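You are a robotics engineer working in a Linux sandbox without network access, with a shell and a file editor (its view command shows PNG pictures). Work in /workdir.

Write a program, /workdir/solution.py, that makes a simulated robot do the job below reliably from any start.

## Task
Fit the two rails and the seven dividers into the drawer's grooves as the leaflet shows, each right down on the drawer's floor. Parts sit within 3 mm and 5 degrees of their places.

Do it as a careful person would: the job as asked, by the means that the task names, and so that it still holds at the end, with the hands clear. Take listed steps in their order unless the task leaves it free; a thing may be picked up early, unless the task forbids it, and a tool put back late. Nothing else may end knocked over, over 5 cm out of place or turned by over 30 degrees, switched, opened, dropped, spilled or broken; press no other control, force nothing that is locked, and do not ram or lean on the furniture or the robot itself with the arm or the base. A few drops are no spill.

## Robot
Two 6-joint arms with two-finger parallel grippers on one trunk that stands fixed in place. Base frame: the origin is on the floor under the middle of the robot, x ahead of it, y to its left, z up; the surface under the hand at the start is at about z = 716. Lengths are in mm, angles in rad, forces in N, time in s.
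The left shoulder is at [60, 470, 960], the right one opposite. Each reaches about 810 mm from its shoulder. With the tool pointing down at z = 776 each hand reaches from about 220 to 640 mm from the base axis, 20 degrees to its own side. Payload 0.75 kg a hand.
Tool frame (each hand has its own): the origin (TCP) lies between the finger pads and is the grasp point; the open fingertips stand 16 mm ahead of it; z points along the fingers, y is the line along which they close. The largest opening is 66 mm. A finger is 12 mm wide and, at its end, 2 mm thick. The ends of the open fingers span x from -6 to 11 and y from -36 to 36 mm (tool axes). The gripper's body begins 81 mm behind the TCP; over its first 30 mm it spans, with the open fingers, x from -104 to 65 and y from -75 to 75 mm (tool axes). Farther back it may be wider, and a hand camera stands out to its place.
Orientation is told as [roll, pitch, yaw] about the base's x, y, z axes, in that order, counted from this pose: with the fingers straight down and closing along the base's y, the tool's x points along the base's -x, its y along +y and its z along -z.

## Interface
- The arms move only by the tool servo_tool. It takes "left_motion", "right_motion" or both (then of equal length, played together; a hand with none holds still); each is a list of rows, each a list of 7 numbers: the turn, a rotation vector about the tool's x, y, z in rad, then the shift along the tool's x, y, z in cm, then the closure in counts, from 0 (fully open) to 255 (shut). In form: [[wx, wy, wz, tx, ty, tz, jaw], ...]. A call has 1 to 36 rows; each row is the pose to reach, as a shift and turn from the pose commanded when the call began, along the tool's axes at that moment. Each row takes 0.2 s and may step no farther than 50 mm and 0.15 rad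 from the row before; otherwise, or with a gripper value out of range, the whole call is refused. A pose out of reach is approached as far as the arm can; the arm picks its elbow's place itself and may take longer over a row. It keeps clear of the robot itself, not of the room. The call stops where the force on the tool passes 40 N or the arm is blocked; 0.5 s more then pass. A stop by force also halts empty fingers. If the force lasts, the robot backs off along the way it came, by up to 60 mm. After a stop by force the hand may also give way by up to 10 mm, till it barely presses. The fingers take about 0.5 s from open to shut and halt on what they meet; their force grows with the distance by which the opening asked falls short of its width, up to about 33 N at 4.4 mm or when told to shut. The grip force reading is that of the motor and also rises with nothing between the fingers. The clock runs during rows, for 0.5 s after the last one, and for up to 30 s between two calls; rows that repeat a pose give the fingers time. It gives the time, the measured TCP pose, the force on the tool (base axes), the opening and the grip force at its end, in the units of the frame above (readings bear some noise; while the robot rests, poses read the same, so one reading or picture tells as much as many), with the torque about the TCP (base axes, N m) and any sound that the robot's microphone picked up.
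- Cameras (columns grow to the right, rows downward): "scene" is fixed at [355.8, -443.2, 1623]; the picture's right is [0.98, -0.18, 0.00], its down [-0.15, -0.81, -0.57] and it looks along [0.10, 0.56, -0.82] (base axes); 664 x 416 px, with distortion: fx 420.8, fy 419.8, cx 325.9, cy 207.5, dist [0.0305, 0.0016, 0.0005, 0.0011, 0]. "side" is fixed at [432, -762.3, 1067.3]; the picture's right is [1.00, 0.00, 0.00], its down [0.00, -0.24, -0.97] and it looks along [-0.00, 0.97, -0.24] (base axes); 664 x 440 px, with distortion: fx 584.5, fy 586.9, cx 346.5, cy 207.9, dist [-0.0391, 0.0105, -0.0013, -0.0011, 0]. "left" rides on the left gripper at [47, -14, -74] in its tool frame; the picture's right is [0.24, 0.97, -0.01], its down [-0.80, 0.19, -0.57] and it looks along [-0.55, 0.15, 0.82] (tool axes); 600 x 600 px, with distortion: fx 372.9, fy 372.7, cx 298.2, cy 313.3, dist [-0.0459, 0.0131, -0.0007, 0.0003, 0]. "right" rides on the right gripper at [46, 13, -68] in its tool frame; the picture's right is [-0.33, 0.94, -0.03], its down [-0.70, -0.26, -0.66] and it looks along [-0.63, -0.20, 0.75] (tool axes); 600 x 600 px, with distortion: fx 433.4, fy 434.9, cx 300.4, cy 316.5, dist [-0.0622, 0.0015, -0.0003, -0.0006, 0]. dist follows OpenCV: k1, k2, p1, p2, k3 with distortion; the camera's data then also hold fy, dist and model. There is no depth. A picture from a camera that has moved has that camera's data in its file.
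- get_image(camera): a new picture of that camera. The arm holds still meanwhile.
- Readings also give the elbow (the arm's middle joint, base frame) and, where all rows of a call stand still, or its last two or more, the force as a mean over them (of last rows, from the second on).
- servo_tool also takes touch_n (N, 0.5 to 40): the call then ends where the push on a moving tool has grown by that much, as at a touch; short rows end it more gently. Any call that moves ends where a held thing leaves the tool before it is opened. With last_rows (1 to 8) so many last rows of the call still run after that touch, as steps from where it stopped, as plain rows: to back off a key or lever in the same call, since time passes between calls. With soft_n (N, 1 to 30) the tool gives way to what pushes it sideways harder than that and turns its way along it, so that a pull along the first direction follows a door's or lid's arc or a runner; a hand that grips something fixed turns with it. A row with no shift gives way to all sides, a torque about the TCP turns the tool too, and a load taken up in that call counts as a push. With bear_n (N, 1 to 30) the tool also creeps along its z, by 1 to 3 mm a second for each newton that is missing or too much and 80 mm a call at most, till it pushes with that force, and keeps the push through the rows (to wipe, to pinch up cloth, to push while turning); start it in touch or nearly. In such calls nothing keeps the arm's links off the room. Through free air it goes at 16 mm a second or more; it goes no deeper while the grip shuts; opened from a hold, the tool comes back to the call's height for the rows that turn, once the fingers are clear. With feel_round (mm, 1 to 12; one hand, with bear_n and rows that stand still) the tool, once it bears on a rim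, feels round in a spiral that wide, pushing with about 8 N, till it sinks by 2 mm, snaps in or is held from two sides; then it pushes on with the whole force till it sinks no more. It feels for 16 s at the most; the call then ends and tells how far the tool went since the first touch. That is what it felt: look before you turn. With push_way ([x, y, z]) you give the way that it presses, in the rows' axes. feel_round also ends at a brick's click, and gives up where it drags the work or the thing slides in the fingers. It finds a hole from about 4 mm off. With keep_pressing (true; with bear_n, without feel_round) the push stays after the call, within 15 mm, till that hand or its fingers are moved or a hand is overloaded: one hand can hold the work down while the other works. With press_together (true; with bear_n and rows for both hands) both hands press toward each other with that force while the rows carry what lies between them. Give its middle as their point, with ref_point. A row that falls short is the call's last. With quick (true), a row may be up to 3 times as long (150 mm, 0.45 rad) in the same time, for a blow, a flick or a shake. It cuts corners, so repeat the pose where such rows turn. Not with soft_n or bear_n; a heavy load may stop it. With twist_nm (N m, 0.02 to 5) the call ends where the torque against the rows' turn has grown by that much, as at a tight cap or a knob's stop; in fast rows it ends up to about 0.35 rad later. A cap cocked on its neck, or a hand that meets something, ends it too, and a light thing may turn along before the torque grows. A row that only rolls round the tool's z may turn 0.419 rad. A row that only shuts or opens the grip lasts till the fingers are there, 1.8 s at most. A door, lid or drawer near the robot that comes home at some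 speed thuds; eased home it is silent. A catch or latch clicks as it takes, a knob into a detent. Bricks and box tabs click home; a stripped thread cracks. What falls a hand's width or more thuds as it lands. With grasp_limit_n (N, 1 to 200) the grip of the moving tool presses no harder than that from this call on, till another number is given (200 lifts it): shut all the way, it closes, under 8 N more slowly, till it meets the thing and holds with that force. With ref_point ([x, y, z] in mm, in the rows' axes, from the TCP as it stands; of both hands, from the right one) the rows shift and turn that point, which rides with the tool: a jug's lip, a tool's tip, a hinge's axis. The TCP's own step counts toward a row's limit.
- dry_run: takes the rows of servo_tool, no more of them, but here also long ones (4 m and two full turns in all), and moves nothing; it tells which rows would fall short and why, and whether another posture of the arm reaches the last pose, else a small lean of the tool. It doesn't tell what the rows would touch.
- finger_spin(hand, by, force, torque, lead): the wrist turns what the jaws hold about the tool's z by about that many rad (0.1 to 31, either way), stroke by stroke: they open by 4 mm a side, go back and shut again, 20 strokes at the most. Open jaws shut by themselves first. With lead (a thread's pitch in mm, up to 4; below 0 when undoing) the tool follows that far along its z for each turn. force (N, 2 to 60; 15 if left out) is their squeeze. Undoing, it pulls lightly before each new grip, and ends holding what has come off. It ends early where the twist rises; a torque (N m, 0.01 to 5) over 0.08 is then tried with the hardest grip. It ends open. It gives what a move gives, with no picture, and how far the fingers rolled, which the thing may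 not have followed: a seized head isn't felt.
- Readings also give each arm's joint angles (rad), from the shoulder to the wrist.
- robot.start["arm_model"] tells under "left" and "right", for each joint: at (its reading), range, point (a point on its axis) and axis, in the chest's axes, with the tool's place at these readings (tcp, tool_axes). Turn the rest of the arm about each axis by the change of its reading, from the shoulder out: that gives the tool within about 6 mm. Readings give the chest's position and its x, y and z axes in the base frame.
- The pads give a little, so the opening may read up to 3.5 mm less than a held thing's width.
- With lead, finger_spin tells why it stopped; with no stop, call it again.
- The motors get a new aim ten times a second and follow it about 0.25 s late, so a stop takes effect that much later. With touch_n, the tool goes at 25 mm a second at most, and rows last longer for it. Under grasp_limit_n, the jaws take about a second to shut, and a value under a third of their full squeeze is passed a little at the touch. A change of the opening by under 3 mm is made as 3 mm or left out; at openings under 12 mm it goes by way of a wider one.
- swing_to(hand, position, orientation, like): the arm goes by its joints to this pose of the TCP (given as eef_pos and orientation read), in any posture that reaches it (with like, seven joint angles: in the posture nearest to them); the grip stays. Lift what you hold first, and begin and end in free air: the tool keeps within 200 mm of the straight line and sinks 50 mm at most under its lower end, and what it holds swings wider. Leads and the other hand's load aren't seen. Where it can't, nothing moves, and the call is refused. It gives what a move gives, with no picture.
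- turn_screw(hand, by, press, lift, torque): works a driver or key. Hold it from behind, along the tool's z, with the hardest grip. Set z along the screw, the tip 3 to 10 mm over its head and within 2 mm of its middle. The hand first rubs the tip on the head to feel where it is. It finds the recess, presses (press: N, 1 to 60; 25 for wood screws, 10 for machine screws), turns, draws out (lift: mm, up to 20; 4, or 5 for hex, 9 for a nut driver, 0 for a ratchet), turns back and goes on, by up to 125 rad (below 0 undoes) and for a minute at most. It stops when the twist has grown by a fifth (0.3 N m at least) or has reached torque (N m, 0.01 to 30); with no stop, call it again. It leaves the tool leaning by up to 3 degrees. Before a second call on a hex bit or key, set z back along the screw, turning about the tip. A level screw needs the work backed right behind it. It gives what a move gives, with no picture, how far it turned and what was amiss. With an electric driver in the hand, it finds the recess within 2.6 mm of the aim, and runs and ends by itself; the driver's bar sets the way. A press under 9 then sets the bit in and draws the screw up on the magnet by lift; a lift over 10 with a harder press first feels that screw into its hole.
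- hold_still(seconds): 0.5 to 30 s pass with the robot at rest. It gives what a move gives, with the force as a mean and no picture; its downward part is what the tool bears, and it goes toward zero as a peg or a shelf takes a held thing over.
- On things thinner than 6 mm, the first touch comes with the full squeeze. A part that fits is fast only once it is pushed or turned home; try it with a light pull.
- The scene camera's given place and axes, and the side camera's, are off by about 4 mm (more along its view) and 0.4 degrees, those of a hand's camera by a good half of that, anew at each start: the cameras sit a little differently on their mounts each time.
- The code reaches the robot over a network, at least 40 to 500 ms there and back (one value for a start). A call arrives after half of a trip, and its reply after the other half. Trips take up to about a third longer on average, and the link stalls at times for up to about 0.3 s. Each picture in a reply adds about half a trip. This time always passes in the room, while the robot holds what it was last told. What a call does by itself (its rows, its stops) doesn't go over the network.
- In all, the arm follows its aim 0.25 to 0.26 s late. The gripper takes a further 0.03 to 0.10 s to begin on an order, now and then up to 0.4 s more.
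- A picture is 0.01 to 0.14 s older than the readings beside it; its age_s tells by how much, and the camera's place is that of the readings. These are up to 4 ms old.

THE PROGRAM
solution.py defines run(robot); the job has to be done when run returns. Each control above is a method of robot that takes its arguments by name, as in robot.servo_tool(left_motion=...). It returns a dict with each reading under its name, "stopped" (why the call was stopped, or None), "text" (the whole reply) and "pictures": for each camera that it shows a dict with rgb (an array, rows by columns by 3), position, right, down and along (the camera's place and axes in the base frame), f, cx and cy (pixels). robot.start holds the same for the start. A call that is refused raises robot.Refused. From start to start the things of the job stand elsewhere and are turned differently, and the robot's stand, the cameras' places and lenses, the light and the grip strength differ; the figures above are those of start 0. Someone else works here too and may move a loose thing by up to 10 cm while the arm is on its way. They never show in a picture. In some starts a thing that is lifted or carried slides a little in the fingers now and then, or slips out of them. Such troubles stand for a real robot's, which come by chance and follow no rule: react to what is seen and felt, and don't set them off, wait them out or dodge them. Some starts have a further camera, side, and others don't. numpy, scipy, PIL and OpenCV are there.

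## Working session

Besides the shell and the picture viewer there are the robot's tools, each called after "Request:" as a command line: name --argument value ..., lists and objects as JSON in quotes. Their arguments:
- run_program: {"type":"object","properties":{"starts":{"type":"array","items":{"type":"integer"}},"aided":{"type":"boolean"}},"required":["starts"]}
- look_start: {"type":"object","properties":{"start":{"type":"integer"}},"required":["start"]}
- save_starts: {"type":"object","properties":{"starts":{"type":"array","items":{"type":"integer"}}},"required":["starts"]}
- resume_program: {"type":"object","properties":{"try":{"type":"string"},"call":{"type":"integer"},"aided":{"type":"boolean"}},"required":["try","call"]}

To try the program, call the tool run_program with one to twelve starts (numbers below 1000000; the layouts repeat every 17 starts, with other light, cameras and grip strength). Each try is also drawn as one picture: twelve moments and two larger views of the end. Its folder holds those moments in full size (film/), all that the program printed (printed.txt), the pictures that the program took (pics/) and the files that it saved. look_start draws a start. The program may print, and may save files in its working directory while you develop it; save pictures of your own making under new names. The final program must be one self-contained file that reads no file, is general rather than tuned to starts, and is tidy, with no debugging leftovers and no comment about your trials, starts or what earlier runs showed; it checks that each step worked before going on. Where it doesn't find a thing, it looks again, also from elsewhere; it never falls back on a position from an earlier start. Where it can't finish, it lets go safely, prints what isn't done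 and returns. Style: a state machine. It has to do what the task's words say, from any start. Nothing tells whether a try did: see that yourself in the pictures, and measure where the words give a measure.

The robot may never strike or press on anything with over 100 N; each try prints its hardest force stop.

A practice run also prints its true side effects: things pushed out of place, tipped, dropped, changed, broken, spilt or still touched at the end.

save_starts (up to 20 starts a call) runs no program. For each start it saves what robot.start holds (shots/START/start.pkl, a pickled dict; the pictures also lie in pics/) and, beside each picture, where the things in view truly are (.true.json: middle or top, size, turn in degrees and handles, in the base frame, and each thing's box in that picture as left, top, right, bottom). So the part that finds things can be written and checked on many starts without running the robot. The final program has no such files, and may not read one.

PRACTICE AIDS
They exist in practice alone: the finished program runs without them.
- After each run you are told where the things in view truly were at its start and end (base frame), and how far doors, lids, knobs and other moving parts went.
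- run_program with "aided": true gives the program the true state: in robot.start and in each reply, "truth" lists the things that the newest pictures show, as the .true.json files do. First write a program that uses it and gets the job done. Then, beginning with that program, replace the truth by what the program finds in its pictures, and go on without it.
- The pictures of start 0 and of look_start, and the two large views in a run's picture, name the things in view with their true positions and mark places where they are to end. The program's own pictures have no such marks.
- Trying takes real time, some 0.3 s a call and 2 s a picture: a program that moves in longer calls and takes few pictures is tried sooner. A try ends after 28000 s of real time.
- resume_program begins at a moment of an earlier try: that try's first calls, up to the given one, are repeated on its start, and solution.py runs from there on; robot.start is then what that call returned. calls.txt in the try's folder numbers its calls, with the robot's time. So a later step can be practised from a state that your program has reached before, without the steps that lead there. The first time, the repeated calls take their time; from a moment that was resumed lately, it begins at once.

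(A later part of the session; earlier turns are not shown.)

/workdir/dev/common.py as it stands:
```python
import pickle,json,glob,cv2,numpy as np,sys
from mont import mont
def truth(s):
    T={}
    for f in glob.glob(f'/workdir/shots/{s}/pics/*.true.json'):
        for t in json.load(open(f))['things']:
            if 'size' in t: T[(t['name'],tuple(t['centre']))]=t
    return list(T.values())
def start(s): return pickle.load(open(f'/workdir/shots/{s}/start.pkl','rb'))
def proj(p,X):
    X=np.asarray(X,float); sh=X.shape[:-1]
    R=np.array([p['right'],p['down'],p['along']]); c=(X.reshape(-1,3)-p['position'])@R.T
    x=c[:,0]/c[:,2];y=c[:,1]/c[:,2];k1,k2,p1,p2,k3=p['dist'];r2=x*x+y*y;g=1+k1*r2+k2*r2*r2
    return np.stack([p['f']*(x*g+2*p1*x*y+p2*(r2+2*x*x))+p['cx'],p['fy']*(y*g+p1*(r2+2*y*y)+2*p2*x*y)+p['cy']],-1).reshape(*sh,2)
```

```bash
cd /workdir && cat src/6_job.py; cat dev/hook.py; cat build
```

```text
# -------------------------------------------------------------------------------------------- job

GROOVE_MIDDLE = 1.0             # how far along its slot a part is shifted to have its corner amid the groove
NUDGE = np.array([3, 3, 1, 0.01, 0.005, 0.04])      # how far a standing part may be from where it was seen
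SLIDE = np.array([4, 0.4, 6, 0.02, 0.06, 0.02])     # how far a part may slide in the fingers
PROUD = np.array([0.3, 0.3, 5, 0.01, 0.02, 0])      # how far a part may stand out of its grooves


class Job:
    """The state machine. Each state is a method that does one step, checks it and returns the next."""

    PATIENCE = 8                # how often a state may be entered for one slot

    def __init__(self, robot):
        self.world = World(robot)
        self.planner = Planner(self.world)
        self.slot = self.leg = self.source = None
        self.visits = Counter()

    def run(self):
        state = self.find_drawer
        while state:
            log('STATE', state.__name__, self.slot)  #dbg
            self.visits[state, self.slot] += 1
            if self.tries(state) > self.PATIENCE:
                state = self.give_up
            try:
                state = state()
            except (Dropped, Hindered) as trouble:
                print(trouble)
                log('TROUBLE', trouble)  #dbg
                remedy = self.note_drop if isinstance(trouble, Dropped) else self.back_off
                state = {self.give_up: self.finish, self.finish: self.report}.get(state, remedy)

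    # helpers

    def tries(self, state):
        return self.visits[state, self.slot]

    def travel(self, arm, joints):
        if joints is None:
            raise Hindered(f"the {arm.side} arm does not reach")
        route = self.planner.route(arm, joints)
        if route is None:
            self.park(self.world.other(arm))
            route = self.planner.route(arm, joints)
        if route is None:
            raise Hindered(f"the {arm.side} arm has no clear route")
        if np.abs(joints - arm.joints).max() > 0.003:
            arm.drive(route, 30 if arm.held else 40)

    def park(self, arm):
        route = self.planner.route(arm, arm.solve(pose((290, 0.72 * arm.shoulder[1], 1000)) @ DOWN))
        if route:
            arm.drive(route, 40)

    def regard(self, part, arms, jolt):
        """Measures the drawer, the fitted rails and the part with these arms' cameras; whether it showed."""
        world, seen = self.world, False
        marks = [slot.part for slot in world.slots if slot.kind == "rail" and slot.part not in (None, part)]
        for arm in arms:
            picture = world.look(arm.camera)
            for body in (world.drawer, *marks):
                world.locate(picture, body)
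            seen = world.locate(picture, part, jolt) or seen
        return seen

    def glance(self, jolt):
        """Measures the part in work with the working hand's camera; whether it showed."""
        return self.world.locate(self.world.look(self.leg.arm.camera), self.leg.part, jolt)

    def holding(self, place):
        """The tool's pose that has the held part at this place."""
        return place @ inverse(self.leg.part.local)

    def watch_held(self):
        """Measures the held part with both hands' cameras; whether it showed."""
        arm, part = self.leg.arm, self.leg.part
        part.loosen((0.4, 0.05, 0.4, 0.005, 0.008, 0.25 / SIZES[part.kind][0]))
        self.world.drawer.loosen((0.1, 0.1, 0, 0, 0, 0.0003))
        seen = self.regard(part, (self.world.other(arm), arm), SLIDE)
        log(' feet', self.slot.feet(part.place).ravel(), 'over rims', self.slot.feet(part.place)[:, 2] - self.slot.rims, 'in hand', twist(self.leg.target_turn @ self.leg.grasp @ part.local) * (1, 1, 1, 1e3, 1e3, 1e3), seen)  #dbg
        return seen

    def let_go(self):
        arm, part = self.leg.arm, self.leg.part
        arm.held = None
        arm.grip(self.world.size(part.kind)[1] + JAW_ROOM)
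        self.withdraw(arm, 65)

    def withdraw(self, arm, height):
        arm.glide(raised(arm.place, height))
        arm.grip(OPEN)

    def stand_at(self, target):
        """Stands the held part on a level surface."""
        arm, part = self.leg.arm, self.leg.part
        self.travel(arm, arm.reach(self.holding(raised(target, 60))))
        part.loosen((0.5, 0, 0.5, 0, 0.01, 0))
        self.glance(SLIDE)
        log(' in hand', twist(self.leg.target_turn @ self.leg.grasp @ part.local) * (1, 1, 1, 1e3, 1e3, 1e3))  #dbg
        arm.settle(self.holding(raised(target, 6)), 1.0)
        arm.glide(self.holding(raised(target, -3)), pace=3, free=False)
        log(' set down', twist(inverse(target) @ part.place) * (1, 1, 1, 1e3, 1e3, 1e3))  #dbg
        part.put(None, twisted(target, twist(inverse(target) @ part.place) * (1, 1, 0, 0, 0, 1)),
                 (1.5, 1.5, 0.7, 0.003, 0.001, 0.02))
        self.let_go()

    def bring_to_watch(self, watcher, place, hindrances=(), staying=0.0):
        """Points a hand's camera at the face of a part of the present kind at this place."""
        def liking(joints, eye):
            offset = apply(inverse(place), eye[:3, 3])
            _, facing, steep = np.abs(unit(offset))
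            near = np.abs(joints - watcher.joints).max() < (0.003 if staying > 0 else 0.5)
            return 0.6 * min(facing, 0.75) + min(steep, 0.55) - np.linalg.norm(offset) / 700 + staying * near

        half = self.world.size(self.slot.kind) / 2 * (1, 0, 1)
        face = apply(place, lattice(corners((0, 0, 4) - half, half), 25))
        self.travel(watcher, self.planner.viewpoint(watcher, face, (170, 400), liking, hindrances)[0])

    # states

    def find_drawer(self):
        world = self.world
        if world.find_drawer():
            return self.calibrate
        for arm in world.arms:
            self.park(arm)
        return self.find_drawer

    def calibrate(self):
        """Each hand looks at the drawer from many sides, which tells the errors of its arm and camera."""
        world = self.world
        for arm in world.arms:
            self.park(world.other(arm))
            visited, sightings = [arm.joints], 0

            def novelty(joints, _):
                unlike = np.linalg.norm(np.minimum(np.abs(visited - joints) * (2, 1.5, 1, 1, 1, 0.6), 0.8), axis=1).min()
                return unlike - 0.25 * np.abs(joints - visited[-1]).max() ** 2

            while sightings < 7 and len(visited) < sightings + 6:
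                top = np.array([HALF_WIDTH, HALF_LENGTH, WALL_TOP + 3])
                rim = apply(world.drawer.place, lattice(corners(top * (-1, -1, 1), top), 60))
                self.travel(arm, self.planner.viewpoint(arm, rim, (200, 380), novelty)[0])
                visited.append(arm.joints)
                sightings += bool(world.locate(world.look(arm.camera), world.drawer))
            log('CAL', arm.side, arm.errors[:2].ravel() * 1e3, twist(inverse(arm.camera.mount) @ arm.camera.local) * (1, 1, 1, 1e3, 1e3, 1e3), 'drawer', twist(world.drawer.place), 'scale', world.scale.value * 100)  #dbg
            if sightings < 5:
                return self.find_drawer
        return self.plan

    def plan(self):
        """Takes the leaflet's next step and chooses part, arm and grasp for it."""
        world = self.world
        self.slot = slot = next((slot for slot in world.slots if not slot.checked), None)
        if not slot:
            return self.inspect
        if slot.part:
            return self.check
        parts = [part for part in world.loose_parts() if part.kind == slot.kind and part.known]
        if not parts:
            return self.survey
        self.planner.whim = 0.15 * max(self.tries(self.approach) - 1, 0)
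        self.leg = self.planner.next_leg(slot, [part for part in parts if part.place[2, 3] > DECK_TOP] or parts)
        if self.leg: log('LEG', self.slot, self.leg.arm.side, self.leg.cost, 'grasp', twist(self.leg.grasp @ pose(Arm.FINGERTIP) @ DOWN), 'from', self.leg.part.place[:3, 3], 'to', 'slot' if self.leg.target is None else self.leg.target[:3, 3], 'gap', self.leg.gap)  #dbg
        return self.approach if self.leg else self.survey

    def survey(self):
        """Looks over the end of the board where parts of the wanted kind stand."""
        world, rails = self.world, self.slot.kind == "rail"
        parts = [part for part in world.loose_parts() if (part.kind == "rail") == rails]
        ground = world.drawer.place @ pose((0, 300 if rails else -300, 0))
        arm = min(world.arms, key=lambda arm: np.linalg.norm(arm.shoulder - ground[:3, 3]))
        for part in parts:
            part.known = False
        zone = apply(ground, lattice(corners((-150, -120, HEIGHT), (150, 120, HEIGHT)), 30))
        crowd = [(ground, np.array([[(-200, -180, 0), (200, 180, HEIGHT - 1)]]))]
        pictures, wanted = [], np.ones(len(zone))

        def liking(_, eye):
            apart = min((np.linalg.norm(eye[:3, 3] - picture.place[:3, 3]) for picture in pictures), default=0)
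            return 0.6 * unit(eye[:3, 3] - ground[:3, 3])[2] + min(apart, 100) / 300

        for _ in range(4 if rails else 5):
            joints, shown = self.planner.viewpoint(arm, zone, (200, 310), liking, crowd, wanted)
            self.travel(arm, joints)
            pictures.append(world.look(arm.camera))
            world.locate(pictures[-1], world.drawer)
            wanted[shown] *= 0.4
        world.find_standing(pictures, parts, ground, 260)
        return self.plan

    def approach(self):
        """Brings the open hand over the part and finds it there anew."""
        arm, part, leg = self.leg.arm, self.leg.part, self.leg
        self.travel(arm, arm.reach(raised(part.place @ leg.source_turn @ leg.grasp, lift_for(part.kind))))
        part.loosen((1.5, 1.5, 0.5, 0, 0, 2 / SIZES[part.kind][0]))
        if not self.glance(NUDGE):
            log('UNSEEN at approach')  #dbg
            return self.survey
        return self.pick

    def pick(self):
        """Takes hold of the part and lifts it."""
        def grasp(height=0):
            return raised(part.place @ leg.source_turn @ leg.grasp, height)

        arm, part, leg = self.leg.arm, self.leg.part, self.leg
        thickness = self.world.size(part.kind)[1]
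        arm.grip(thickness + JAW_ROOM)
        arm.settle(grasp(36), 2.0)
        part.loosen((0.5, 0.5, 0.5, 0.003, 0.003, 0.003))
        if self.glance(NUDGE) is False:
            log('UNSEEN before pick')  #dbg
            self.withdraw(arm, 40)
            return self.survey
        arm.glide(grasp(28), grasp(), pace=8)
        log(' grasp miss', twist(inverse(grasp()) @ arm.place) * (1, 1, 1, 1e3, 1e3, 1e3))  #dbg
        arm.grip(0)
        log(' width', arm.opening)  #dbg
        if not thickness - 4 < arm.opening < thickness + 2:
            log('EMPTY')  #dbg
            self.let_go()
            return self.survey
        # The jaws centre the part between them and leave it as it stood within their plane.
        shift = twist(leg.grasp @ inverse(arm.place) @ part.place @ leg.source_turn) * (1, 0, 1, 0, 1, 0)
        self.source = part.place @ leg.source_turn @ leg.target_turn
        part.put(arm, twisted(inverse(leg.grasp), shift) @ leg.target_turn, (1, 0.4, 1.5, 0.015, 0.01, 0.01))
        arm.held = part
        arm.glide(raised(arm.place, lift_for(part.kind)))
        return self.carry if leg.target is None else self.set_down

    def set_down(self):
        """Stands the part on the robot's deck for the next grasp."""
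        self.stand_at(self.leg.target)
        self.glance(NUDGE)
        return self.plan

    def carry(self):
        """Takes the part over its slot and brings the other hand's camera to watch."""
        slot, arm, part = self.slot, self.leg.arm, self.leg.part
        self.travel(arm, arm.reach(self.holding(raised(slot.place, lift_for(part.kind)))))
        entry = slot.stance(slot.rims)
        sweep = [item for place in (entry, raised(slot.place, self.leg.gap), part.place)
                 for item in arm.boxes(arm.solve(self.holding(place)))[1:]]
        self.bring_to_watch(self.world.other(arm), entry, sweep, 0.12 if self.tries(self.carry) == 1 else -0.3)
        return self.align if self.watch_held() else self.carry

    def align(self):
        """Brings the part's leading corner just over the middle of its groove."""
        slot, arm, part = self.slot, self.leg.arm, self.leg.part
        over = slot.entry_heights[0]
        arm.glide(*(self.holding(slot.stance(over + height, GROOVE_MIDDLE)) for height in (8, 2)))
        self.watch_held()
        for _ in range(3):
            miss = slot.feet(part.place)[0] - slot.feet(slot.stance(over, GROOVE_MIDDLE))[0]
            log(' miss', miss)  #dbg
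            if np.abs(miss[:2]).max() < 0.7:
                break
            arm.glide(self.holding(slot.stance(over, GROOVE_MIDDLE)))
            over = over - 0.5
        return self.enter

    def work_in(self, end, heights, shifts):
        """Lowers the part to these heights, and stirs that end if it catches; whether it is in its groove.

        The stirring goes from side to side, and along the slot from the first of the shifts to the second.
        """
        slot, arm, part = self.slot, self.leg.arm, self.leg.part
        mark = slot.rims[end] - (RAMP_DROP + 1 if end and part.kind == "rail" else 2.6)
        for sway, turns in ((0, 1), (1.5, 3), (2.5, 5), (4, 5)):
            stances = [slot.stance(heights - 1.5 * sway, shifts[beat % 2], np.array([1 - end, 1]) * sway * side)
                       for beat, side in enumerate((0, 1, -1, 0) if turns < 5 else (1, 0.5, -1, -0.5, 0.5, 0))]
            arm.glide(*map(self.holding, stances[:turns + 1]), pace=3, free=False)
            if self.watch_held() and slot.feet(part.place)[end, 2] < mark:
                log('IN', slot.kind, end, sway)  #dbg
                return True
        log('MISSED', slot.kind, end)  #dbg
        return False

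    def enter(self):
        """Sets the leading end into its groove, slides it to the groove's bottom, and sets the other end in."""
        _, one_in, both_in = self.slot.entry_heights
        if not self.work_in(0, one_in, (GROOVE_MIDDLE + 0.5, GROOVE_MIDDLE - 0.5)):
            return self.lift_out
        self.leg.arm.glide(self.holding(self.slot.stance(one_in, -1.8)), pace=3, free=False)
        log(' slid', self.slot.feet(self.leg.part.place).ravel())  #dbg
        return self.lower if self.work_in(1, both_in, (-2.0, -0.3)) else self.lift_out

    def lift_out(self):
        """Draws a part that does not go in clear of the grooves again."""
        arm, part = self.leg.arm, self.leg.part
        height = lift_for(part.kind) - self.slot.feet(part.place)[:, 2].min()
        arm.glide(raised(arm.place, height), pace=5, free=False)
        self.world.drawer.loosen((1.5, 1.5, 0, 0, 0, 0.004))
        part.loosen(SLIDE / 4)
        return self.carry

    def lower(self):
        """Slides the part down its grooves, rocks it if it sticks, and lets go."""
        slot, arm, part, gap = self.slot, self.leg.arm, self.leg.part, self.leg.gap
        arm.glide(self.holding(raised(slot.place, slot.feet(part.place)[:, 2].min() - 3)),
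                  self.holding(raised(slot.place, gap or -3)), pace=5, free=False)
        for push in (6, 12, 20, 0):
            self.watch_held()
            height = slot.feet(part.place)[:, 2].max()
            if height < (gap + 4 if gap else 1.5) or not push:
                break
            log('ROCK', slot.kind, push)  #dbg
            arm.glide(*(self.holding(raised(slot.place, max(height, gap) - push) @ pose(turn=(0, slant, 0)))
                        for slant in (0.025, -0.025, 0.02, -0.02, 0)),
                      self.holding(raised(slot.place, gap or -push)), pace=4, free=False)
        if height > gap + 20:
            log('STUCK')  #dbg
            return self.lift_out
        arm.glide(arm.place, free=False)
        self.world.seat(part, slot)
        self.let_go()
        return self.check

    def check(self):
        """Looks whether the part stands in its slot, right down on the floor."""
        world, slot = self.world, self.slot
        arms = sorted(world.arms, key=lambda arm: -np.linalg.norm(arm.place[:3, 3] - slot.place[:3, 3]))
        if self.tries(self.check) > 1:
            arms.sort(key=lambda arm: -np.linalg.norm(arm.shoulder - slot.place[:3, 3]))
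            self.park(arms[0])
            self.bring_to_watch(arms[1], raised(slot.place, HEIGHT), staying=-0.3)
        world.seat(slot.part, slot)
        seen = self.regard(slot.part, arms, PROUD * self.tries(self.check))
        log('SEATED', self.slot, self.slot.feet(slot.part.place).ravel(), seen)  #dbg
        if not seen:
            return self.press if self.tries(self.check) % 2 == 0 else self.check
        slot.checked = slot.is_down()
        return self.plan if slot.checked else self.press

    def press(self):
        """Pushes a part that stands proud down with the shut fingertips."""
        touch = self.planner.touch(self.slot)
        log('PRESS', touch is not None)  #dbg
        if touch:
            arm, tool = touch
            self.travel(arm, arm.reach(raised(tool, 60)))
            self.world.locate(self.world.look(arm.camera), self.world.drawer)
            arm.grip(1)
            arm.settle(raised(tool, 50), 1.0)
            arm.glide(raised(tool, -12), pace=5, free=False)
            log(' pressed', twist(inverse(tool) @ arm.place)[:3])  #dbg
            self.withdraw(arm, 60)
        return self.check

    def inspect(self):
        """Looks over the finished drawer with both hands, in case a later step has lifted a part."""
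        world = self.world
        tops = np.array([raised(slot.place, HEIGHT)[:3, 3] for slot in world.slots])
        for slot in world.slots:
            world.seat(slot.part, slot)
        for arm in world.arms:
            self.park(world.other(arm))
            self.travel(arm, self.planner.viewpoint(arm, tops, (240, 340), lambda _, eye: eye[2, 2] / 2)[0])
            picture = world.look(arm.camera)
            world.locate(picture, world.drawer)
            for slot in world.slots:
                world.locate(picture, slot.part, PROUD)
        for slot in world.slots:
            slot.checked = slot.is_down()
        log('inspected', np.array([slot.feet(slot.part.place)[:, 2].max() for slot in world.slots]))  #dbg
        return self.finish if all(slot.checked for slot in world.slots) else self.plan

    def back_off(self):
        """Lifts the hands clear after a motion that failed, and takes the work up again."""
        world = self.world
        for arm in world.arms:
            if arm.clearance(arm.joints, arm.opening, world.obstacles(arm.held)) < (40 if arm.held else 10):
                arm.glide(raised(arm.place, 70), free=False)
            if not arm.held:
                arm.grip(OPEN)
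        if self.leg and self.leg.arm.held:
            return self.carry if self.leg.target is None else self.set_down
        return self.plan if self.tries(self.plan) or self.slot else self.find_drawer

    def note_drop(self):
        self.leg.arm.held = None
        self.leg.part.known = False; self.leg.arm.grip(OPEN); self.world.look(self.world.fixed_cameras[0]); self.world.look(self.leg.arm.camera)  #dbg
        return self.finish

    def give_up(self):
        """Puts a part that is still in hand back where it stood."""
        if self.leg and self.leg.arm.held:
            self.leg.arm.glide(raised(self.leg.arm.place, 60), pace=5, free=False)
            self.stand_at(self.source)
        return self.finish

    def finish(self):
        for arm in self.world.arms:
            self.park(arm)
        return self.report

    def report(self):
        missing = [str(slot) for slot in self.world.slots if not slot.checked]
        print("Not done: " + ", ".join(missing) if missing else "All parts are fitted.")


def run(robot):
    Job(robot).run()


# ---- development recorder
import pickle as _pk, time as _tm, traceback as _tb
_REC = []; _CALLS = []; _LOG = []; _NOW = [0.0]
np.set_printoptions(precision=2, suppress=True, linewidth=200)
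def log(*a):
    _LOG.append(f'[{len(_CALLS)} {_NOW[0]:.0f}s] ' + ' '.join(f'{x:.2f}' if isinstance(x, (float, np.floating)) else str(x) for x in a))
def rec(tag, **k): _REC.append((tag, len(_CALLS), k))
def spy(*a, **k): pass
class _Tap:
    def __init__(s, r): s._r = r; s.start = r.start; s.Refused = r.Refused
    def __getattr__(s, n):
        def f(**k):
            try: o = getattr(s._r, n)(**k)
            except s._r.Refused as e:
                _CALLS.append((n, k, str(e))); log('REFUSED', n, e); raise
            c = dict(o); c['pictures'] = {m: dict(p, rgb=None) for m, p in (o.get('pictures') or {}).items()}
            _CALLS.append((n, k, c)); _NOW[0] = o.get('time', _NOW[0])
            odd = [l for l in o.get('text', '').split('\n') if l and not l.startswith(('time', 'left_', 'right_', 'chest', 'left joints', 'right joints'))]
            if n != 'get_image' and (odd or o.get('stopped')): log('TEXT', n, o.get('stopped'), odd)
            return o
        return f
_run = run
def run(robot):
    t = _tm.time()
    try: _run(_Tap(robot))
    except BaseException: log(_tb.format_exc()); print(_tb.format_exc()[-400:])
    log('real', _tm.time() - t, 'cpu', _tm.process_time())
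    open('log.txt', 'w').write('\n'.join(_LOG) + '\n'); _pk.dump(_REC, open('rec.pkl', 'wb'))
    for c in _CALLS:
        if isinstance(c[2], dict):
            for p in c[2]['pictures'].values(): p['rgb'] = None
    _pk.dump((robot.start, _CALLS), open('calls.pkl', 'wb'))
#!/bin/bash
cd /workdir
if [ "$1" = final ]; then cat src/[0-9]_*.py | grep -v '#dbg' > solution.py; else cat src/[0-9]_*.py dev/hook.py > solution.py; fi
cat src/[0-9]_*.py dev/hook.py > dev/sol.py; ./py -m py_compile solution.py && wc -l solution.py
```

```bash
cd /workdir && cat dev/ed.py lg dev/ov.py dev/sm.py; ls; ls dev; ls runs* 2>/dev/null | head -80
```

```text
import glob
def sub(a,b):
    hits=[f for f in glob.glob('/workdir/src/*.py') if a in open(f).read()]
    assert len(hits)==1 and open(hits[0]).read().count(a)==1,(hits,a)
    s=open(hits[0]).read(); open(hits[0],'w').write(s.replace(a,b))
def between(a,z,b):
    "replace from a up to (not including) z"
    hits=[f for f in glob.glob('/workdir/src/*.py') if a in open(f).read()]
    assert len(hits)==1 and open(hits[0]).read().count(a)==1,(hits,a)
    s=open(hits[0]).read(); i=s.index(a); j=s.index(z,i+len(a)); open(hits[0],'w').write(s[:i]+b+s[j:])
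#!/bin/bash
# lg RUN START FROM TO [all]
f=/workdir/runs/$(printf %03d $1)_start$2/log.txt
if [ -z "$5" ]; then awk -F'[][ ]' -v a=$3 -v b=$4 '$2>=a && $2<=b' $f | grep -v "  see \|viewpoint\|  cand" | sed 's/  */ /g' | cut -c1-200; else awk -F'[][ ]' -v a=$3 -v b=$4 '$2>=a && $2<=b' $f | sed 's/  */ /g' | cut -c1-200; fi
from common import *
import sol
from sol import *
class Fake:
    def __init__(s,st): s.start=st
def rundir(r): return glob.glob(f'/workdir/runs/{r.split("_")[0].zfill(3)}_start{r.split("_")[1]}')[0]
class Run:
    def __init__(s,r):
        s.d=rundir(r); s.st,s.C=pickle.load(open(s.d+'/calls.pkl','rb')); s.R=pickle.load(open(s.d+'/rec.pkl','rb')); s.w=World(Fake(s.st))
        s.cams={c.name:c for c in s.w.fixed_cameras+[a.camera for a in s.w.arms]}; s.sees=[(n,k) for t,n,k in s.R if t=='see']
        num=lambda f:int(f.split('/')[-1].split('_')[0]); s.files=dict(zip([i+1 for i,c in enumerate(s.C) if c[0]=='get_image'],sorted([f for f in glob.glob(s.d+'/pics/*.png') if num(f)],key=num)))
    def rgb(s,n): return cv2.imread(s.files[n])[:,:,::-1]
    def pic(s,n,k):
        cam=s.cams[k['cam']]; cam.parent=None; cam.local=k['eye']; cl=[]
        for a,(q,o,_) in zip(s.w.arms,k['arms']):
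            f,l=a.clouds(q,o); cl+=f if a.side==cam.name else f+l
        return Picture(cam,s.rgb(n),cam.covered_by(cl))
    def shape(s,kind): return s.w.drawer.shape if kind=='drawer' else SHAPES[kind]
    def screens(s,k): return [(v,s.shape(kd).solids) for kd,v in k['others']]
def crop(p,shape,view,screens,label='',size=500,lines=True,box=None):
    o=p.outline(shape,view,screens,1.); uv=p.trace(o,view)[0]
    c=(uv.min(0)+uv.max(0))/2; r=max(np.ptp(uv,axis=0).max()/2+15,40)
    if box: c=p.camera.project(apply(view,box[:3])); r=box[3]
    z=size/(2*r); M=np.array([[z,0,size/2-z*c[0]],[0,z,size/2-z*c[1]]])
    im=cv2.warpAffine((255*(p.rgb[:,:,::-1]/255)**.7).astype(np.uint8),M,(size,size),flags=cv2.INTER_CUBIC)
    if lines:
        for pts,col in((p.pixels,(255,0,0)),(uv,(0,255,0))):
            e=np.rint(pts*z+M[:,2]).astype(int); e=e[((e>=0)&(e<size)).all(1)]; im[e[:,1],e[:,0]]=col
    cv2.putText(im,label,(4,18),0,.55,(0,0,255),2); return im
if __name__=='__main__':
    ims=[]
    for a in sys.argv[1:]:
        if '_' in a: r=Run(a); continue
        n,*rest=a.split(':'); n=int(n); ks=[k for m,k in r.sees if m==n and rest and k['kind'].startswith(rest[0])]
        if not ks: im=cv2.resize((255*(r.rgb(n)[:,:,::-1]/255)**.7).astype(np.uint8),(500,500),interpolation=cv2.INTER_AREA); cv2.putText(im,a,(4,18),0,.55,(0,0,255),2); ims.append(im); continue
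        k=ks[-1]; ims.append(crop(r.pic(n,k),r.shape(k['kind']),k['view'],r.screens(k),f'{a} {k["cam"]} {k["sup"]:.2f}',box=eval(rest[1]) if rest[1:] else None,lines=not rest[2:]))
    mont(ims,3 if len(ims)!=4 else 2,'view/a.png',1 if len(ims)<=6 else .8)
"summary of logs: ./py dev/sm.py 10"
import sys,glob,re,collections,numpy as np
C=collections.Counter(); S=collections.defaultdict(list)
for d in sorted(sum([glob.glob(f'runs/{a.zfill(3)}_*') for a in sys.argv[1:]],[])):
    L=open(d+'/log.txt').read().split('\n'); ev=[]
    for l in L:
        m=re.match(r'\[(\d+) \d+s\] +(\w+) ?(.*)',l)
        if not m: continue
        n,k,r=m.groups()
        if k=='IN': C[r]+=1
        elif k=='see': w=r.split(); S[w[1]].append(float(w[7]))
        elif k=='SEATED':
            f=np.array(re.search(r'\[(.*)\]',r)[1].split(),float)
            if max(abs(f[2]),abs(f[5]))>1.5 or not r.endswith('True'): ev.append(f'{n}:SEAT({f[2]:.1f},{f[5]:.1f},{r.split()[-1]})')
        elif k=='feet' and not r.endswith('True'): ev.append(f'{n}:blind')
        elif k.isupper() and k not in('STATE','LEG','CAL','FINGERS') or k=='Traceback': ev.append(f'{n}:{k} {r[:40]}')
    print(d[5:],L[-2],'|','; '.join(ev)[:900])
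print(sorted(C.items()))
for k,v in S.items(): print(k,np.histogram(v,np.arange(0,1.01,.05))[0])
__pycache__
build
dev
lg
mockall
pics
py
runs
shots
solution.py
src
start0
view
D.pkl
D2.pkl
D3.pkl
S3.pkl
ba.py
cal.pkl
cal1.py
cal2.py
cal3.py
cal4.py
closeup.py
common.py
cu.py
dr.py
ed.py
ed1.py
fing.py
fit1.py
fit2.py
fit3.py
geo.py
hook.py
kin0.py
kit0.py
leaf.py
mock.py
mont.py
ov.py
pk.py
pv.py
reach.py
replay.py
sm.py
sol.py
t1.py
t2.py
t3.py
t4.py
vb.py
vb2.py
vis0.py
002_start0
003_start0
004_start9
005_start14
005_start2
005_start5
005_start9
006_start0
006_start9
007_start3
007_start9
008_start0
008_start9
009_start0
009_start9
010_start0
010_start10
010_start13
010_start14
010_start3
010_start9
011_start103
011_start104
011_start106
011_start107
011_start108
011_start109
011_start110
011_start113
011_start114
011_start116
011_start117
011_start118
```

```bash
cd /workdir && ./py dev/sm.py 11; cat dev/mock.py; cat mockall
```

```text
011_start103 [498 1070s] real 1297.87 cpu 143.25 | 174:ROCK long 6; 212:ROCK long 6; 322:ROCK short 6; 325:ROCK short 12; 473:ROCK medium 6; 476:ROCK medium 12; 479:ROCK medium 20
011_start104 [278 594s] real 800.49 cpu 87.59 | 77:MISSED rail 1; 104:MISSED rail 1; 163:SEAT(-3.4,-1.3,True); 227:ROCK long 6; 231:ROCK long 12; 233:TEXT servo_tool stopped in row 4 (left hand):; 233:TROUBLE the left arm was stopped: stopped in row; 234:TEXT hold_still None ['stops so far: 1, the h; 235:TEXT swing_to None ['stops so far: 1, the har; 236:TEXT servo_tool None ['stops so far: 1, the h; 237:TEXT servo_tool None ['stops so far: 1, the h; 238:TEXT servo_tool None ['stops so far: 1, the h; 239:TEXT servo_tool None ['stops so far: 1, the h; 242:TEXT servo_tool None ['stops so far: 1, the h; 245:TEXT servo_tool None ['stops so far: 1, the h; 246:TEXT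 servo_tool None ['stops so far: 1, the h; 247:TEXT servo_tool None ['stops so far: 1, the h; 248:TEXT servo_tool None ['stops so far: 1, the h; 251:TEXT servo_tool None ['stops so far: 1, the h; 254:TEXT servo_tool None ['stops so far: 1, the h; 257:TEXT servo_tool None ['stops s
011_start106 [468 962s] real 1263.70 cpu 134.91 | 102:ROCK rail 6; 105:ROCK rail 12; 314:ROCK short 6; 317:ROCK short 12; 410:ROCK medium 6; 413:ROCK medium 12; 416:ROCK medium 20; 425:SEAT(1.8,1.5,True)
011_start107 [536 1080s] real 1432.30 cpu 159.45 | 75:ROCK rail 6; 114:ROCK rail 6; 201:MISSED long 1; 327:ROCK short 6; 373:MISSED short 1; 450:MISSED medium 0
011_start108 [59 129s] real 127.23 cpu 21.54 | 52:TEXT servo_tool stopped in row 6 (left hand):; 52:TROUBLE the rail part slipped out of the left ha
011_start109 [452 950s] real 1241.72 cpu 122.79 | 90:ROCK rail 6; 177:ROCK long 6; 180:ROCK long 12; 274:ROCK short 6; 310:ROCK short 6; 313:ROCK short 12; 316:ROCK short 20; 359:SEAT(-2.9,-3.8,True); 429:ROCK medium 6; 432:ROCK medium 12; 435:ROCK medium 20
011_start110 [419 880s] real 1067.60 cpu 118.99 | 161:SEAT(-1.2,-2.9,True); 247:SEAT(-3.9,-4.1,True)
011_start113 [353 752s] real 864.70 cpu 106.65 | 212:ROCK long 6; 215:ROCK long 12; 276:blind; 276:ROCK short 6; 279:blind; 279:ROCK short 12; 282:blind; 282:ROCK short 20; 285:blind; 291:SEAT(-0.0,-0.0,False); 295:SEAT(-0.0,-0.0,False); 295:PRESS True; 308:SEAT(-0.0,-0.0,False); 312:SEAT(-0.0,-0.0,False); 312:PRESS True; 323:SEAT(-0.0,-0.0,False); 328:SEAT(0.0,0.0,False); 328:PRESS True; 340:SEAT(-0.0,-0.0,False); 344:SEAT(-0.0,-0.0,False); 344:PRESS True
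011_start114 [481 1134s] real 1324.67 cpu 138.17 | 353:ROCK short 6; 407:ROCK medium 6; 410:ROCK medium 12
011_start116 [524 1137s] real 1437.06 cpu 136.73 | 93:ROCK rail 6; 355:SEAT(-3.6,-3.1,True); 453:MISSED medium 1; 454:TROUBLE the left arm was stopped: None; 462:blind; 491:ROCK medium 6; 495:ROCK medium 12; 498:ROCK medium 20; 501:STUCK ; 502:TROUBLE the left arm does not reach; 504:TROUBLE the left arm does not reach; 506:TROUBLE the left arm does not reach; 508:TROUBLE the left arm does not reach; 510:TROUBLE the left arm does not reach
011_start117 [61 158s] real 151.72 cpu 23.55 | 54:TEXT servo_tool stopped in row 6 (left hand):; 54:TROUBLE the rail part slipped out of the left ha
011_start118 [439 1002s] real 1172.78 cpu 127.45 | 169:ROCK long 6; 322:ROCK short 6; 417:SEAT(-4.1,-4.3,True)
[('long 0 0', 17), ('long 0 1.50', 3), ('long 1 0', 17), ('long 1 1.50', 1), ('long 1 4', 1), ('medium 0 0', 12), ('medium 0 1.50', 3), ('medium 0 4', 1), ('medium 1 0', 9), ('medium 1 1.50', 4), ('medium 1 2.50', 1), ('medium 1 4', 1), ('rail 0 0', 22), ('rail 1 0', 19), ('rail 1 4', 1), ('short 0 0', 11), ('short 0 1.50', 14), ('short 0 2.50', 1), ('short 1 0', 18), ('short 1 1.50', 4), ('short 1 2.50', 3)]
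drawer [  0   0   0   0   0   0   3   4  14  54 120 368 372 346 102  57  39   7
   1   0]
rail [ 21  16  15  26  21  69  73 111 174 257 294 366 226 248  84  54  11   4
   1   2]
long [ 0  2  0  1  1  4  2  7 21 34 49 67 36 59 37 27 11  1  0  2]
short [ 1  3  2  2  2  6 16  9 23 48 87 99 65 74 40 27 10  3  0  0]
medium [ 0  1  0  1  4  1  4 10 15 19 29 62 41 91 32 29 13  2  1  0]
"kinematic mock with stubbed vision: ./py dev/mock.py 0 1 2 ; logs in /tmp/mockN.txt"
from common import *
import sol,time,traceback
from sol import *
class R:
    Refused=KeyError
    def __init__(s,n):
        s.start=start(n); s.t=0; s.aim={}; s.op={'left':65.9,'right':65.9}; T=truth(n)
        b=[t for t in T if t['name']=='drawer job board'][0]; s.sc=b['size'][0]/866.4
        s.D=pose((*b['centre'][:2],b['foot_top_z'][0]+13.5*s.sc),(0,0,np.radians(b['yaw']+90)))
        s.P=[('rail' if 'rail' in t['name'] else t['name'].split()[0],pose((*t['centre'][:2],s.D[2,3]+HEIGHT/2*s.sc),(0,0,np.radians(t['yaw']+(0 if 'rail' in t['name'] else 90))))) for t in T if 'rail' in t['name'] or 'divider' in t['name']]
    def reply(s):
        o=dict(stopped=None,text='',time=s.t)
        for h,T in s.aim.items(): o.update({h+'_eef_pos':T[:3,3],h+'_orientation':Rotation.from_matrix((T@DOWN)[:3,:3]).as_euler('xyz'),h+'_grip_width':s.op[h],h+'_joint angles':0})
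        return o
    def hold_still(s,**k): return s.reply()
    swing_to=hold_still
    def servo_tool(s,**k):
        (h,m),=[(a[:-7],b) for a,b in k.items() if a.endswith('_motion')]; m=np.array(m); d=np.diff(np.r_[np.zeros((1,7)),m],axis=0)
        assert np.linalg.norm(d[:,3:6],axis=1).max()<5 and np.linalg.norm(d[:,:3],axis=1).max()<.15 and len(m)<=36 and 0<=m[-1,6]<=255
        s.aim[h]=twisted(s.aim[h],np.r_[m[-1,3:6]*10,m[-1,:3]]); s.op[h]=65.9*(1-m[-1,6]/255) or s.width(h); s.t+=.2*len(m)+.9
        return s.reply()
    def width(s,h): return s.job.world.size(s.job.slot.kind)[1]-1
class Pic(Picture):
    def __init__(s,cam,hidden): s.camera,s.hidden,s.place=cam,hidden,cam.place
def look(s,camera):
    cl=[]
    for a in s.arms:
        f,l=a.clouds(a.joints,a.opening); cl+=f if a is camera.parent else f+l
    return Pic(camera,camera.covered_by(cl))
def locate(s,p,b,jolt=None):
    n=len(p.outline(b.shape,s.view(p.place,b.place),s.screens(p.place,b)).points); log('  see',p.camera.name,b.kind,n); return True if n>=30 else None
def find_drawer(s):
    r=s.robot._r; s.scale.value=r.sc; s.drawer.put(None,r.D,np.zeros(6)); s.drawer.known=True; s.belief.covariance*=.003; return True
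def find_standing(s,pics,parts,*a):
    r=s.robot._r
    for p in parts:
        if p.parent is None and not p.local[:3,3].any(): i=[k for k,_ in r.P].index(p.kind); s.rest(p,r.P.pop(i)[1],np.zeros(6))
        p.known=True
World.look,World.locate,World.find_drawer,World.find_standing,World.sight_fingers=look,locate,find_drawer,find_standing,lambda *a:0
def go(n,prep=None):
    sol._LOG.clear(); sol._CALLS.clear(); sol._REC.clear(); r=R(n); t=time.time(); r.job=j=Job(sol._Tap(r))
    for a in j.world.arms: r.aim[a.side]=a.start_place; a.lead*=0; a.lead_covariance*=0
    if prep: prep(r,j)
    print(n,end=': ')
    try: j.run()
    except Exception: traceback.print_exc()
    open(f'/tmp/mock{n}.txt','w').write('\n'.join(sol._LOG)); import re
    print('  ',round(r.t),'s cpu',round(time.time()-t),' '.join(re.sub(r'.*LEG (\w)\D*(\d) (\w)\w+ (\S+) grasp.* to (.).* gap (\d+)',r'\1\2\3\4\5\6',l).replace('s0','').replace('[0','D') for l in sol._LOG if 'LEG' in l),flush=True)
if __name__=='__main__':
    for n in sys.argv[1:]: go(int(n))
#!/bin/bash
cd /workdir; (./py dev/mock.py 0 1 2 3 4 5 6 7 8 > /tmp/m0.txt 2>&1 &  ./py dev/mock.py 9 10 11 12 13 14 15 16 > /tmp/m1.txt 2>&1; wait); cat /tmp/m0.txt /tmp/m1.txt | cut -c1-220
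```

```bash
cd /workdir && ./lg 11 104 195 240 | grep -v "stops so far"; echo; ./lg 11 113 245 292
```

```text
[198 413s] grasp miss [-0.89 -0.6 -0.39 0.44 3.73 2.13]
[199 415s] width 4.80
[200 418s] STATE carry long divider in groove 2
[204 432s] feet [ 1.44 -0.68 72.38 1.44 -0.66 73.02] over rims [16.68 26.75] in hand [-0.2 0.23 1.24 2.68 -7.44 4.35] True
[204 432s] STATE align long divider in groove 2
[207 435s] feet [ 1.9 -0.33 61.31 1.89 0.17 61.82] over rims [ 5.6 15.55] in hand [ -0.09 0.17 1.58 2.87 -13.98 2.97] True
[207 435s] miss [ 0.9 -0.33 2.6 ]
[208 438s] miss [-0.58 -0.48 1.53]
[208 438s] STATE enter long divider in groove 2
[211 441s] feet [ 2.28 0.47 50.72 2.28 0.36 50.84] over rims [-5. 4.55] in hand [-0.19 0.14 1.52 3.29 -8.78 2.64] True
[211 441s] IN long 0 0
[212 444s] slid [ 2.26 0.68 51.19 2.26 1.12 51.57]
[214 447s] jolt long 0.37 0.49 [ 0.38 0.07 0.52 8.17 -92.69 3.73]
[215 447s] feet [ 2.96 -0.59 38.4 2.54 0.24 47.24] over rims [-17.31 0.95] in hand [ -0.18 0.12 1.88 7.53 -103.45 7.87] True
[217 453s] jolt long 0.23 0.44 [ 0.47 0.07 0.27 6.64 -140.1 3.32]
[218 453s] feet [ 4.09 -0.05 34.38 3.14 -0.55 47.57] over rims [-21.34 1.29] in hand [ 0.01 0.12 2.29 5.71 -246.34 9.61] True
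[220 461s] jolt long 0.25 0.40 [ 0.06 0.23 0.13 -1.14 -163.07 -11.72]
[221 461s] feet [ 4.85 -0.14 31.82 3.53 -0.99 47.26] over rims [-23.9 0.97] in hand [ -0.04 0.14 2.31 3.4 -407.87 -2.86] True
[224 470s] jolt long 0.22 0.57 [ -0.79 0.04 -3.43 3.98 -80.97 6.92]
[224 470s] feet [ 1.5 -0.14 29.29 1.14 0.17 37.35] over rims [-26.43 -8.93] in hand [ 0.56 0.21 -0.84 5.68 -489.78 5.19] True
[224 470s] IN long 1 4
[224 470s] STATE lower long divider in groove 2
[227 475s] jolt long 0.18 0.44 [ 3.5 0.47 7.44 -3.35 -131.78 4.98]
[227 475s] feet [ 9.03 -1.21 22.44 8.44 -0.17 32.75] over rims [-33.28 -13.54] in hand [ 0.26 0.55 7.1 3. -604.14 8.96] True
[227 475s] ROCK long 6
[231 485s] jolt long 0.12 0.55 [ -0.64 0.34 10.62 -3.1 -152.4 10.91]
[231 485s] feet [11.07 -1.6 23.11 9.98 0.52 37.04] over rims [-32.61 -9.25] in hand [ -6. 0.82 15.26 -2.45 -753.08 18.94] True
[231 485s] ROCK long 12
[233 496s] TEXT servo_tool stopped in row 4 (left hand): the force on the tool passed its limit at 40 N (the readings are from after the stop); the commanded pose is now the measured one ['stops so fa
[233 496s] TROUBLE the left arm was stopped: stopped in row 4 (left hand): the force on the tool passed its limit at 40 N (the readings are from after the stop); the commanded pose is now the measured
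[233 496s] STATE back_off long divider in groove 2
[237 502s] STATE carry long divider in groove 2

[247 529s] STATE pick short divider in groove 1
[251 536s] grasp miss [ 0.12 0.26 -0.87 1.65 1.76 -1.18]
[252 538s] width 5.30
[253 540s] STATE carry short divider in groove 1
[256 552s] jolt short 0.02 0.44 [ 0.08 0.99 -13.53 39.28 -2.07 -16.83]
[257 552s] jolt short 0.46 0.56 [ -0.15 -0.75 -0.19 -40.75 14.96 15.76]
[257 552s] feet [-1.68 -0.6 58.31 -1.69 -0.52 57.3 ] over rims [8.65 7.63] in hand [ -0.12 -0.06 -14.53 0.84 12.51 4.78] True
[257 552s] STATE align short divider in groove 1
[260 556s] feet [ 1.53 -0.19 55.02 0.98 -0.19 63.18] over rims [ 5.36 13.51] in hand [ -0.06 -0.1 -14.36 0.76 9.24 4.05] True
[260 556s] miss [ 0.26 -0.19 2.35]
[260 556s] STATE enter short divider in groove 1
[263 560s] feet [ 2.82 -1.19 45.91 2.2 -1.27 54.53] over rims [-3.76 4.87] in hand [ -0.02 -0.09 -14.28 1.13 6.13 4.99] True
[263 560s] IN short 0 0
[264 564s] slid [ 2.66 -0.02 45.45 2.03 0.15 54.14]
[267 567s] feet [ 3.21 -0.61 46.38 3.03 -0.43 51.05] over rims [-3.28 1.38] in hand [ 0.03 -0.07 -13.61 11.23 -1.05 6.37] True
[269 573s] jolt short 0.37 0.55 [ 0.94 0.47 0.11 34.95 -82.73 10.69]
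[270 573s] jolt short 0.49 0.64 [ -0.3 -0.15 6.74 -16.69 5.04 6.02]
[270 573s] feet [ 3.08 -1.68 49.42 2.48 -0.51 57.89] over rims [-0.24 8.23] in hand [ 0.23 -0.22 -6.54 29.4 -78.73 24.95] True
[273 581s] feet [-5.21 -1.77 41.66 -5.28 -1.39 44.64] over rims [-8.01 -5.02] in hand [ 0.24 -0.24 -6.63 32.51 -79.16 26.63] True
[273 581s] IN short 1 2.50
[273 581s] STATE lower short divider in groove 1
[276 586s] feet [ 3.05 -2.35 15.67 3.05 -1.99 16.3 ] over rims [-33.99 -33.36] in hand [ 0.23 -0.23 -6.63 32.5 -79.21 26.59] False
[276 586s] ROCK short 6
[279 592s] feet [ 4.96 -2.04 13.18 4.95 -1.94 14.29] over rims [-36.48 -35.38] in hand [ 0.24 -0.24 -6.63 32.46 -79.26 26.55] False
[279 592s] ROCK short 12
[282 599s] feet [ 8.1 -2.48 8.8 8.08 -1.81 10.08] over rims [-40.86 -39.58] in hand [ 0.24 -0.23 -6.63 32.43 -79.28 26.51] False
[282 599s] ROCK short 20
[285 606s] feet [10.78 -2.91 1.36 10.75 -2.3 3.26] over rims [-48.31 -46.4 ] in hand [ 0.25 -0.23 -6.64 32.45 -79.31 26.52] False
[289 614s] STATE check short divider in groove 1
[291 614s] SEATED short divider in groove 1 [-0. -0. -0. -0. -0. -0.] False
[291 614s] STATE check short divider in groove 1
```

```bash
cd /workdir && ./lg 11 116 420 512 | cut -c1-170
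```

```text
[421 901s] feet [-0.71 2.66 74.6 -0.71 2.68 74.57] over rims [15.07 25.12] in hand [ -0.82 0.34 0.07 -13.46 5.55 1.86] True
[421 901s] STATE align medium divider in groove 2
[424 904s] feet [ 3.43 1.74 59.1 3.42 1.39 59.46] over rims [-0.43 10.01] in hand [ -0.73 0.38 0.15 -14.64 6.61 1.8 ] True
[424 904s] miss [ 2.43 1.74 -3.42]
[425 907s] miss [0.73 2.04 1.3 ]
[426 909s] miss [ 2.51 1.46 -4.27]
[427 911s] STATE enter medium divider in groove 2
[430 914s] feet [ 2.04 3.97 59.33 2.03 3.8 58.15] over rims [-0.2 8.7] in hand [ -0.44 0.32 0.6 -17.91 18.47 5.04] True
[433 920s] jolt medium 0.64 0.79 [ -0.66 0.21 0.22 18.77 6.04 -12.59]
[433 920s] feet [-1.45 4.49 59.04 -1.52 2.95 55.99] over rims [-0.49 6.54] in hand [-1.5 0.57 1.76 -0.66 49.1 -7.25] True
[436 927s] feet [-0.19 2.71 60.15 -0.55 2.19 52.56] over rims [0.61 3.11] in hand [ -0.7 0.91 5.15 -19.15 144.94 -9.79] True
[438 934s] jolt medium 0.40 0.65 [ 0.26 -0.53 -3.97 3.88 -80.01 -6.55]
[439 934s] feet [ 5.69 -0.71 46.23 5.42 -0.66 52.76] over rims [-13.3 3.31] in hand [ -0.72 0.46 1.22 -15.97 52.13 1.83] True
[439 934s] IN medium 0 4
[440 939s] slid [ 2.28 3.52 49.18 2.28 3.28 50.09]
[443 942s] feet [ 0.13 3.13 49.73 0.13 3.06 49.38] over rims [-9.8 -0.08] in hand [ 0.53 0.34 0.91 -23.2 46.47 5.11] True
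[445 949s] jolt medium 0.55 0.68 [ 2.5 -0.64 1.09 -32.08 -14.24 16.54]
[446 949s] feet [ 2.45 3.2 50.74 2.44 4.3 50.7 ] over rims [-8.79 1.25] in hand [ 3.34 0.11 1.84 -54.61 33.74 22.45] True
[448 958s] jolt medium 0.28 0.57 [ 3.97 -0.59 1.81 -55.45 17.9 43.38]
[449 958s] feet [ 4.29 8.04 54.66 4.18 9.89 50.74] over rims [-4.87 1.29] in hand [ 7.77 -0.04 3.64 -110.53 66.85 48.19] True
[452 970s] jolt medium 0.36 0.55 [ 4.87 0.66 2.95 -47.3 -13.69 32.52]
[453 970s] feet [ 6.54 9.98 52.6 6.52 11.8 52.22] over rims [-6.94 2.76] in hand [ 12.34 0.59 5.45 -151.75 52.71 83.71] True
[453 970s] MISSED medium 1
[453 970s] STATE lift_out medium divider in groove 2
[454 974s] TROUBLE the left arm was stopped: None
[454 974s] STATE back_off medium divider in groove 2
[458 981s] STATE carry medium divider in groove 2
[462 987s] feet [-0.99 0.81 72.16 -0.99 0.64 71.92] over rims [12.63 22.47] in hand [ 12.39 0.58 5.48 -151.8 52.4 83.68] False
[462 987s] STATE carry medium divider in groove 2
[465 996s] jolt medium 0.11 0.46 [ -7.71 1.54 -6.64 93.49 -125.2 -52.16]
[466 996s] jolt medium 0.48 0.63 [ 0.41 0.45 0.13 40.06 -7.48 -40.07]
[466 996s] feet [-2.69 9.31 59.46 -3.76 1.25 69.7 ] over rims [-0.07 20.26] in hand [ 4.56 0.35 -0.93 -14.59 -80.89 2.43] True
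[466 996s] STATE align medium divider in groove 2
[469 1001s] feet [-1.26 1.62 69.64 -1.29 1.41 67.65] over rims [10.11 18.2 ] in hand [ 4.31 0.41 -0.42 -18.81 -59.77 1.25] True
[469 1001s] miss [-2.26 1.62 7.11]
[470 1004s] miss [-0.3 0.33 2.78]
[470 1004s] STATE enter medium divider in groove 2
[473 1007s] feet [ 2.84 0.99 52.59 2.84 1.17 52.46] over rims [-6.94 3.01] in hand [ 4.51 0.43 -0.22 -23.68 -54.73 2.35] True
[473 1007s] IN medium 0 0
[474 1010s] slid [ 1.94 3.23 52.02 1.94 3.35 52.24]
[477 1013s] jolt medium 0.62 0.74 [ 0.52 -0.15 1.96 4. 26.88 4.08]
[477 1013s] feet [ 2.68 8.04 53.22 2.64 7.68 50.79] over rims [-6.31 1.34] in hand [ 5.56 0.31 1.51 -26.64 -36.11 6.36] True
[480 1020s] feet [ 3.7 11.98 47.57 3.65 11.08 50.33] over rims [-11.96 0.88] in hand [ 6.2 0.21 -0.52 -26.53 -85.04 9.32] True
[483 1031s] jolt medium 0.52 0.75 [ 0.12 -0.65 -2.57 6.88 -69.27 -18.99]
[484 1031s] jolt medium 0.33 0.57 [ 7.41 0.13 -1.63 18.08 -97.04 31.65]
[484 1031s] feet [12.8 13.51 40.93 12.08 12.37 51.61] over rims [-18.6 2.16] in hand [ 13.45 0.19 -0.99 -2.55 -231.91 20.28] True
[487 1046s] jolt medium 0.08 0.38 [ -4.03 0.21 7.71 -21.55 292.12 -19.67]
[488 1046s] feet [-10.98 2.6 64.82 -14.68 0.68 40.81] over rims [ 5.28 -8.64] in hand [ 7.45 0.53 5.25 -19.23 59.14 -2.45] True
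[488 1046s] IN medium 1 4
[488 1046s] STATE lower medium divider in groove 2
[490 1055s] jolt medium 0.36 0.61 [ 0.27 -0.39 2.3 -6.37 84.5 -5.26]
[491 1055s] feet [-7.26 4.01 91.25 -7.94 4.55 80.89] over rims [31.72 31.44] in hand [ 7.74 0.63 7.92 -19.64 139.82 -1.71] True
[491 1055s] ROCK medium 6
[495 1066s] feet [ 4.19 -3.9 63.3 4.19 -3.77 62.8 ] over rims [ 3.77 13.35] in hand [ 7.38 0.52 6.76 -18.1 115.96 -1.69] True
[495 1066s] ROCK medium 12
[498 1072s] feet [ 2.63 -2.49 62.8 2.62 -2.49 61.35] over rims [ 3.27 11.9 ] in hand [ 7.51 0.52 6.65 -19.29 109.18 -0.92] True
[498 1072s] ROCK medium 20
[501 1079s] feet [ 0.62 -2.25 67.77 0.58 -2.22 65.06] over rims [ 8.24 15.61] in hand [ 7.38 0.54 6.69 -17.75 110.25 -2.05] True
[501 1079s] STUCK
[501 1079s] STATE lift_out medium divider in groove 2
[502 1082s] STATE carry medium divider in groove 2
[502 1082s] TROUBLE the left arm does not reach
[502 1082s] STATE back_off medium divider in groove 2
[504 1086s] STATE carry medium divider in groove 2
[504 1086s] TROUBLE the left arm does not reach
[504 1086s] STATE back_off medium divider in groove 2
[506 1090s] STATE carry medium divider in groove 2
[506 1090s] TROUBLE the left arm does not reach
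[506 1090s] STATE back_off medium divider in groove 2
[508 1094s] STATE carry medium divider in groove 2
[508 1094s] TROUBLE the left arm does not reach
[508 1094s] STATE back_off medium divider in groove 2
[510 1098s] STATE carry medium divider in groove 2
[510 1098s] TROUBLE the left arm does not reach
[510 1098s] STATE back_off medium divider in groove 2
[512 1102s] STATE carry medium divider in groove 2
```

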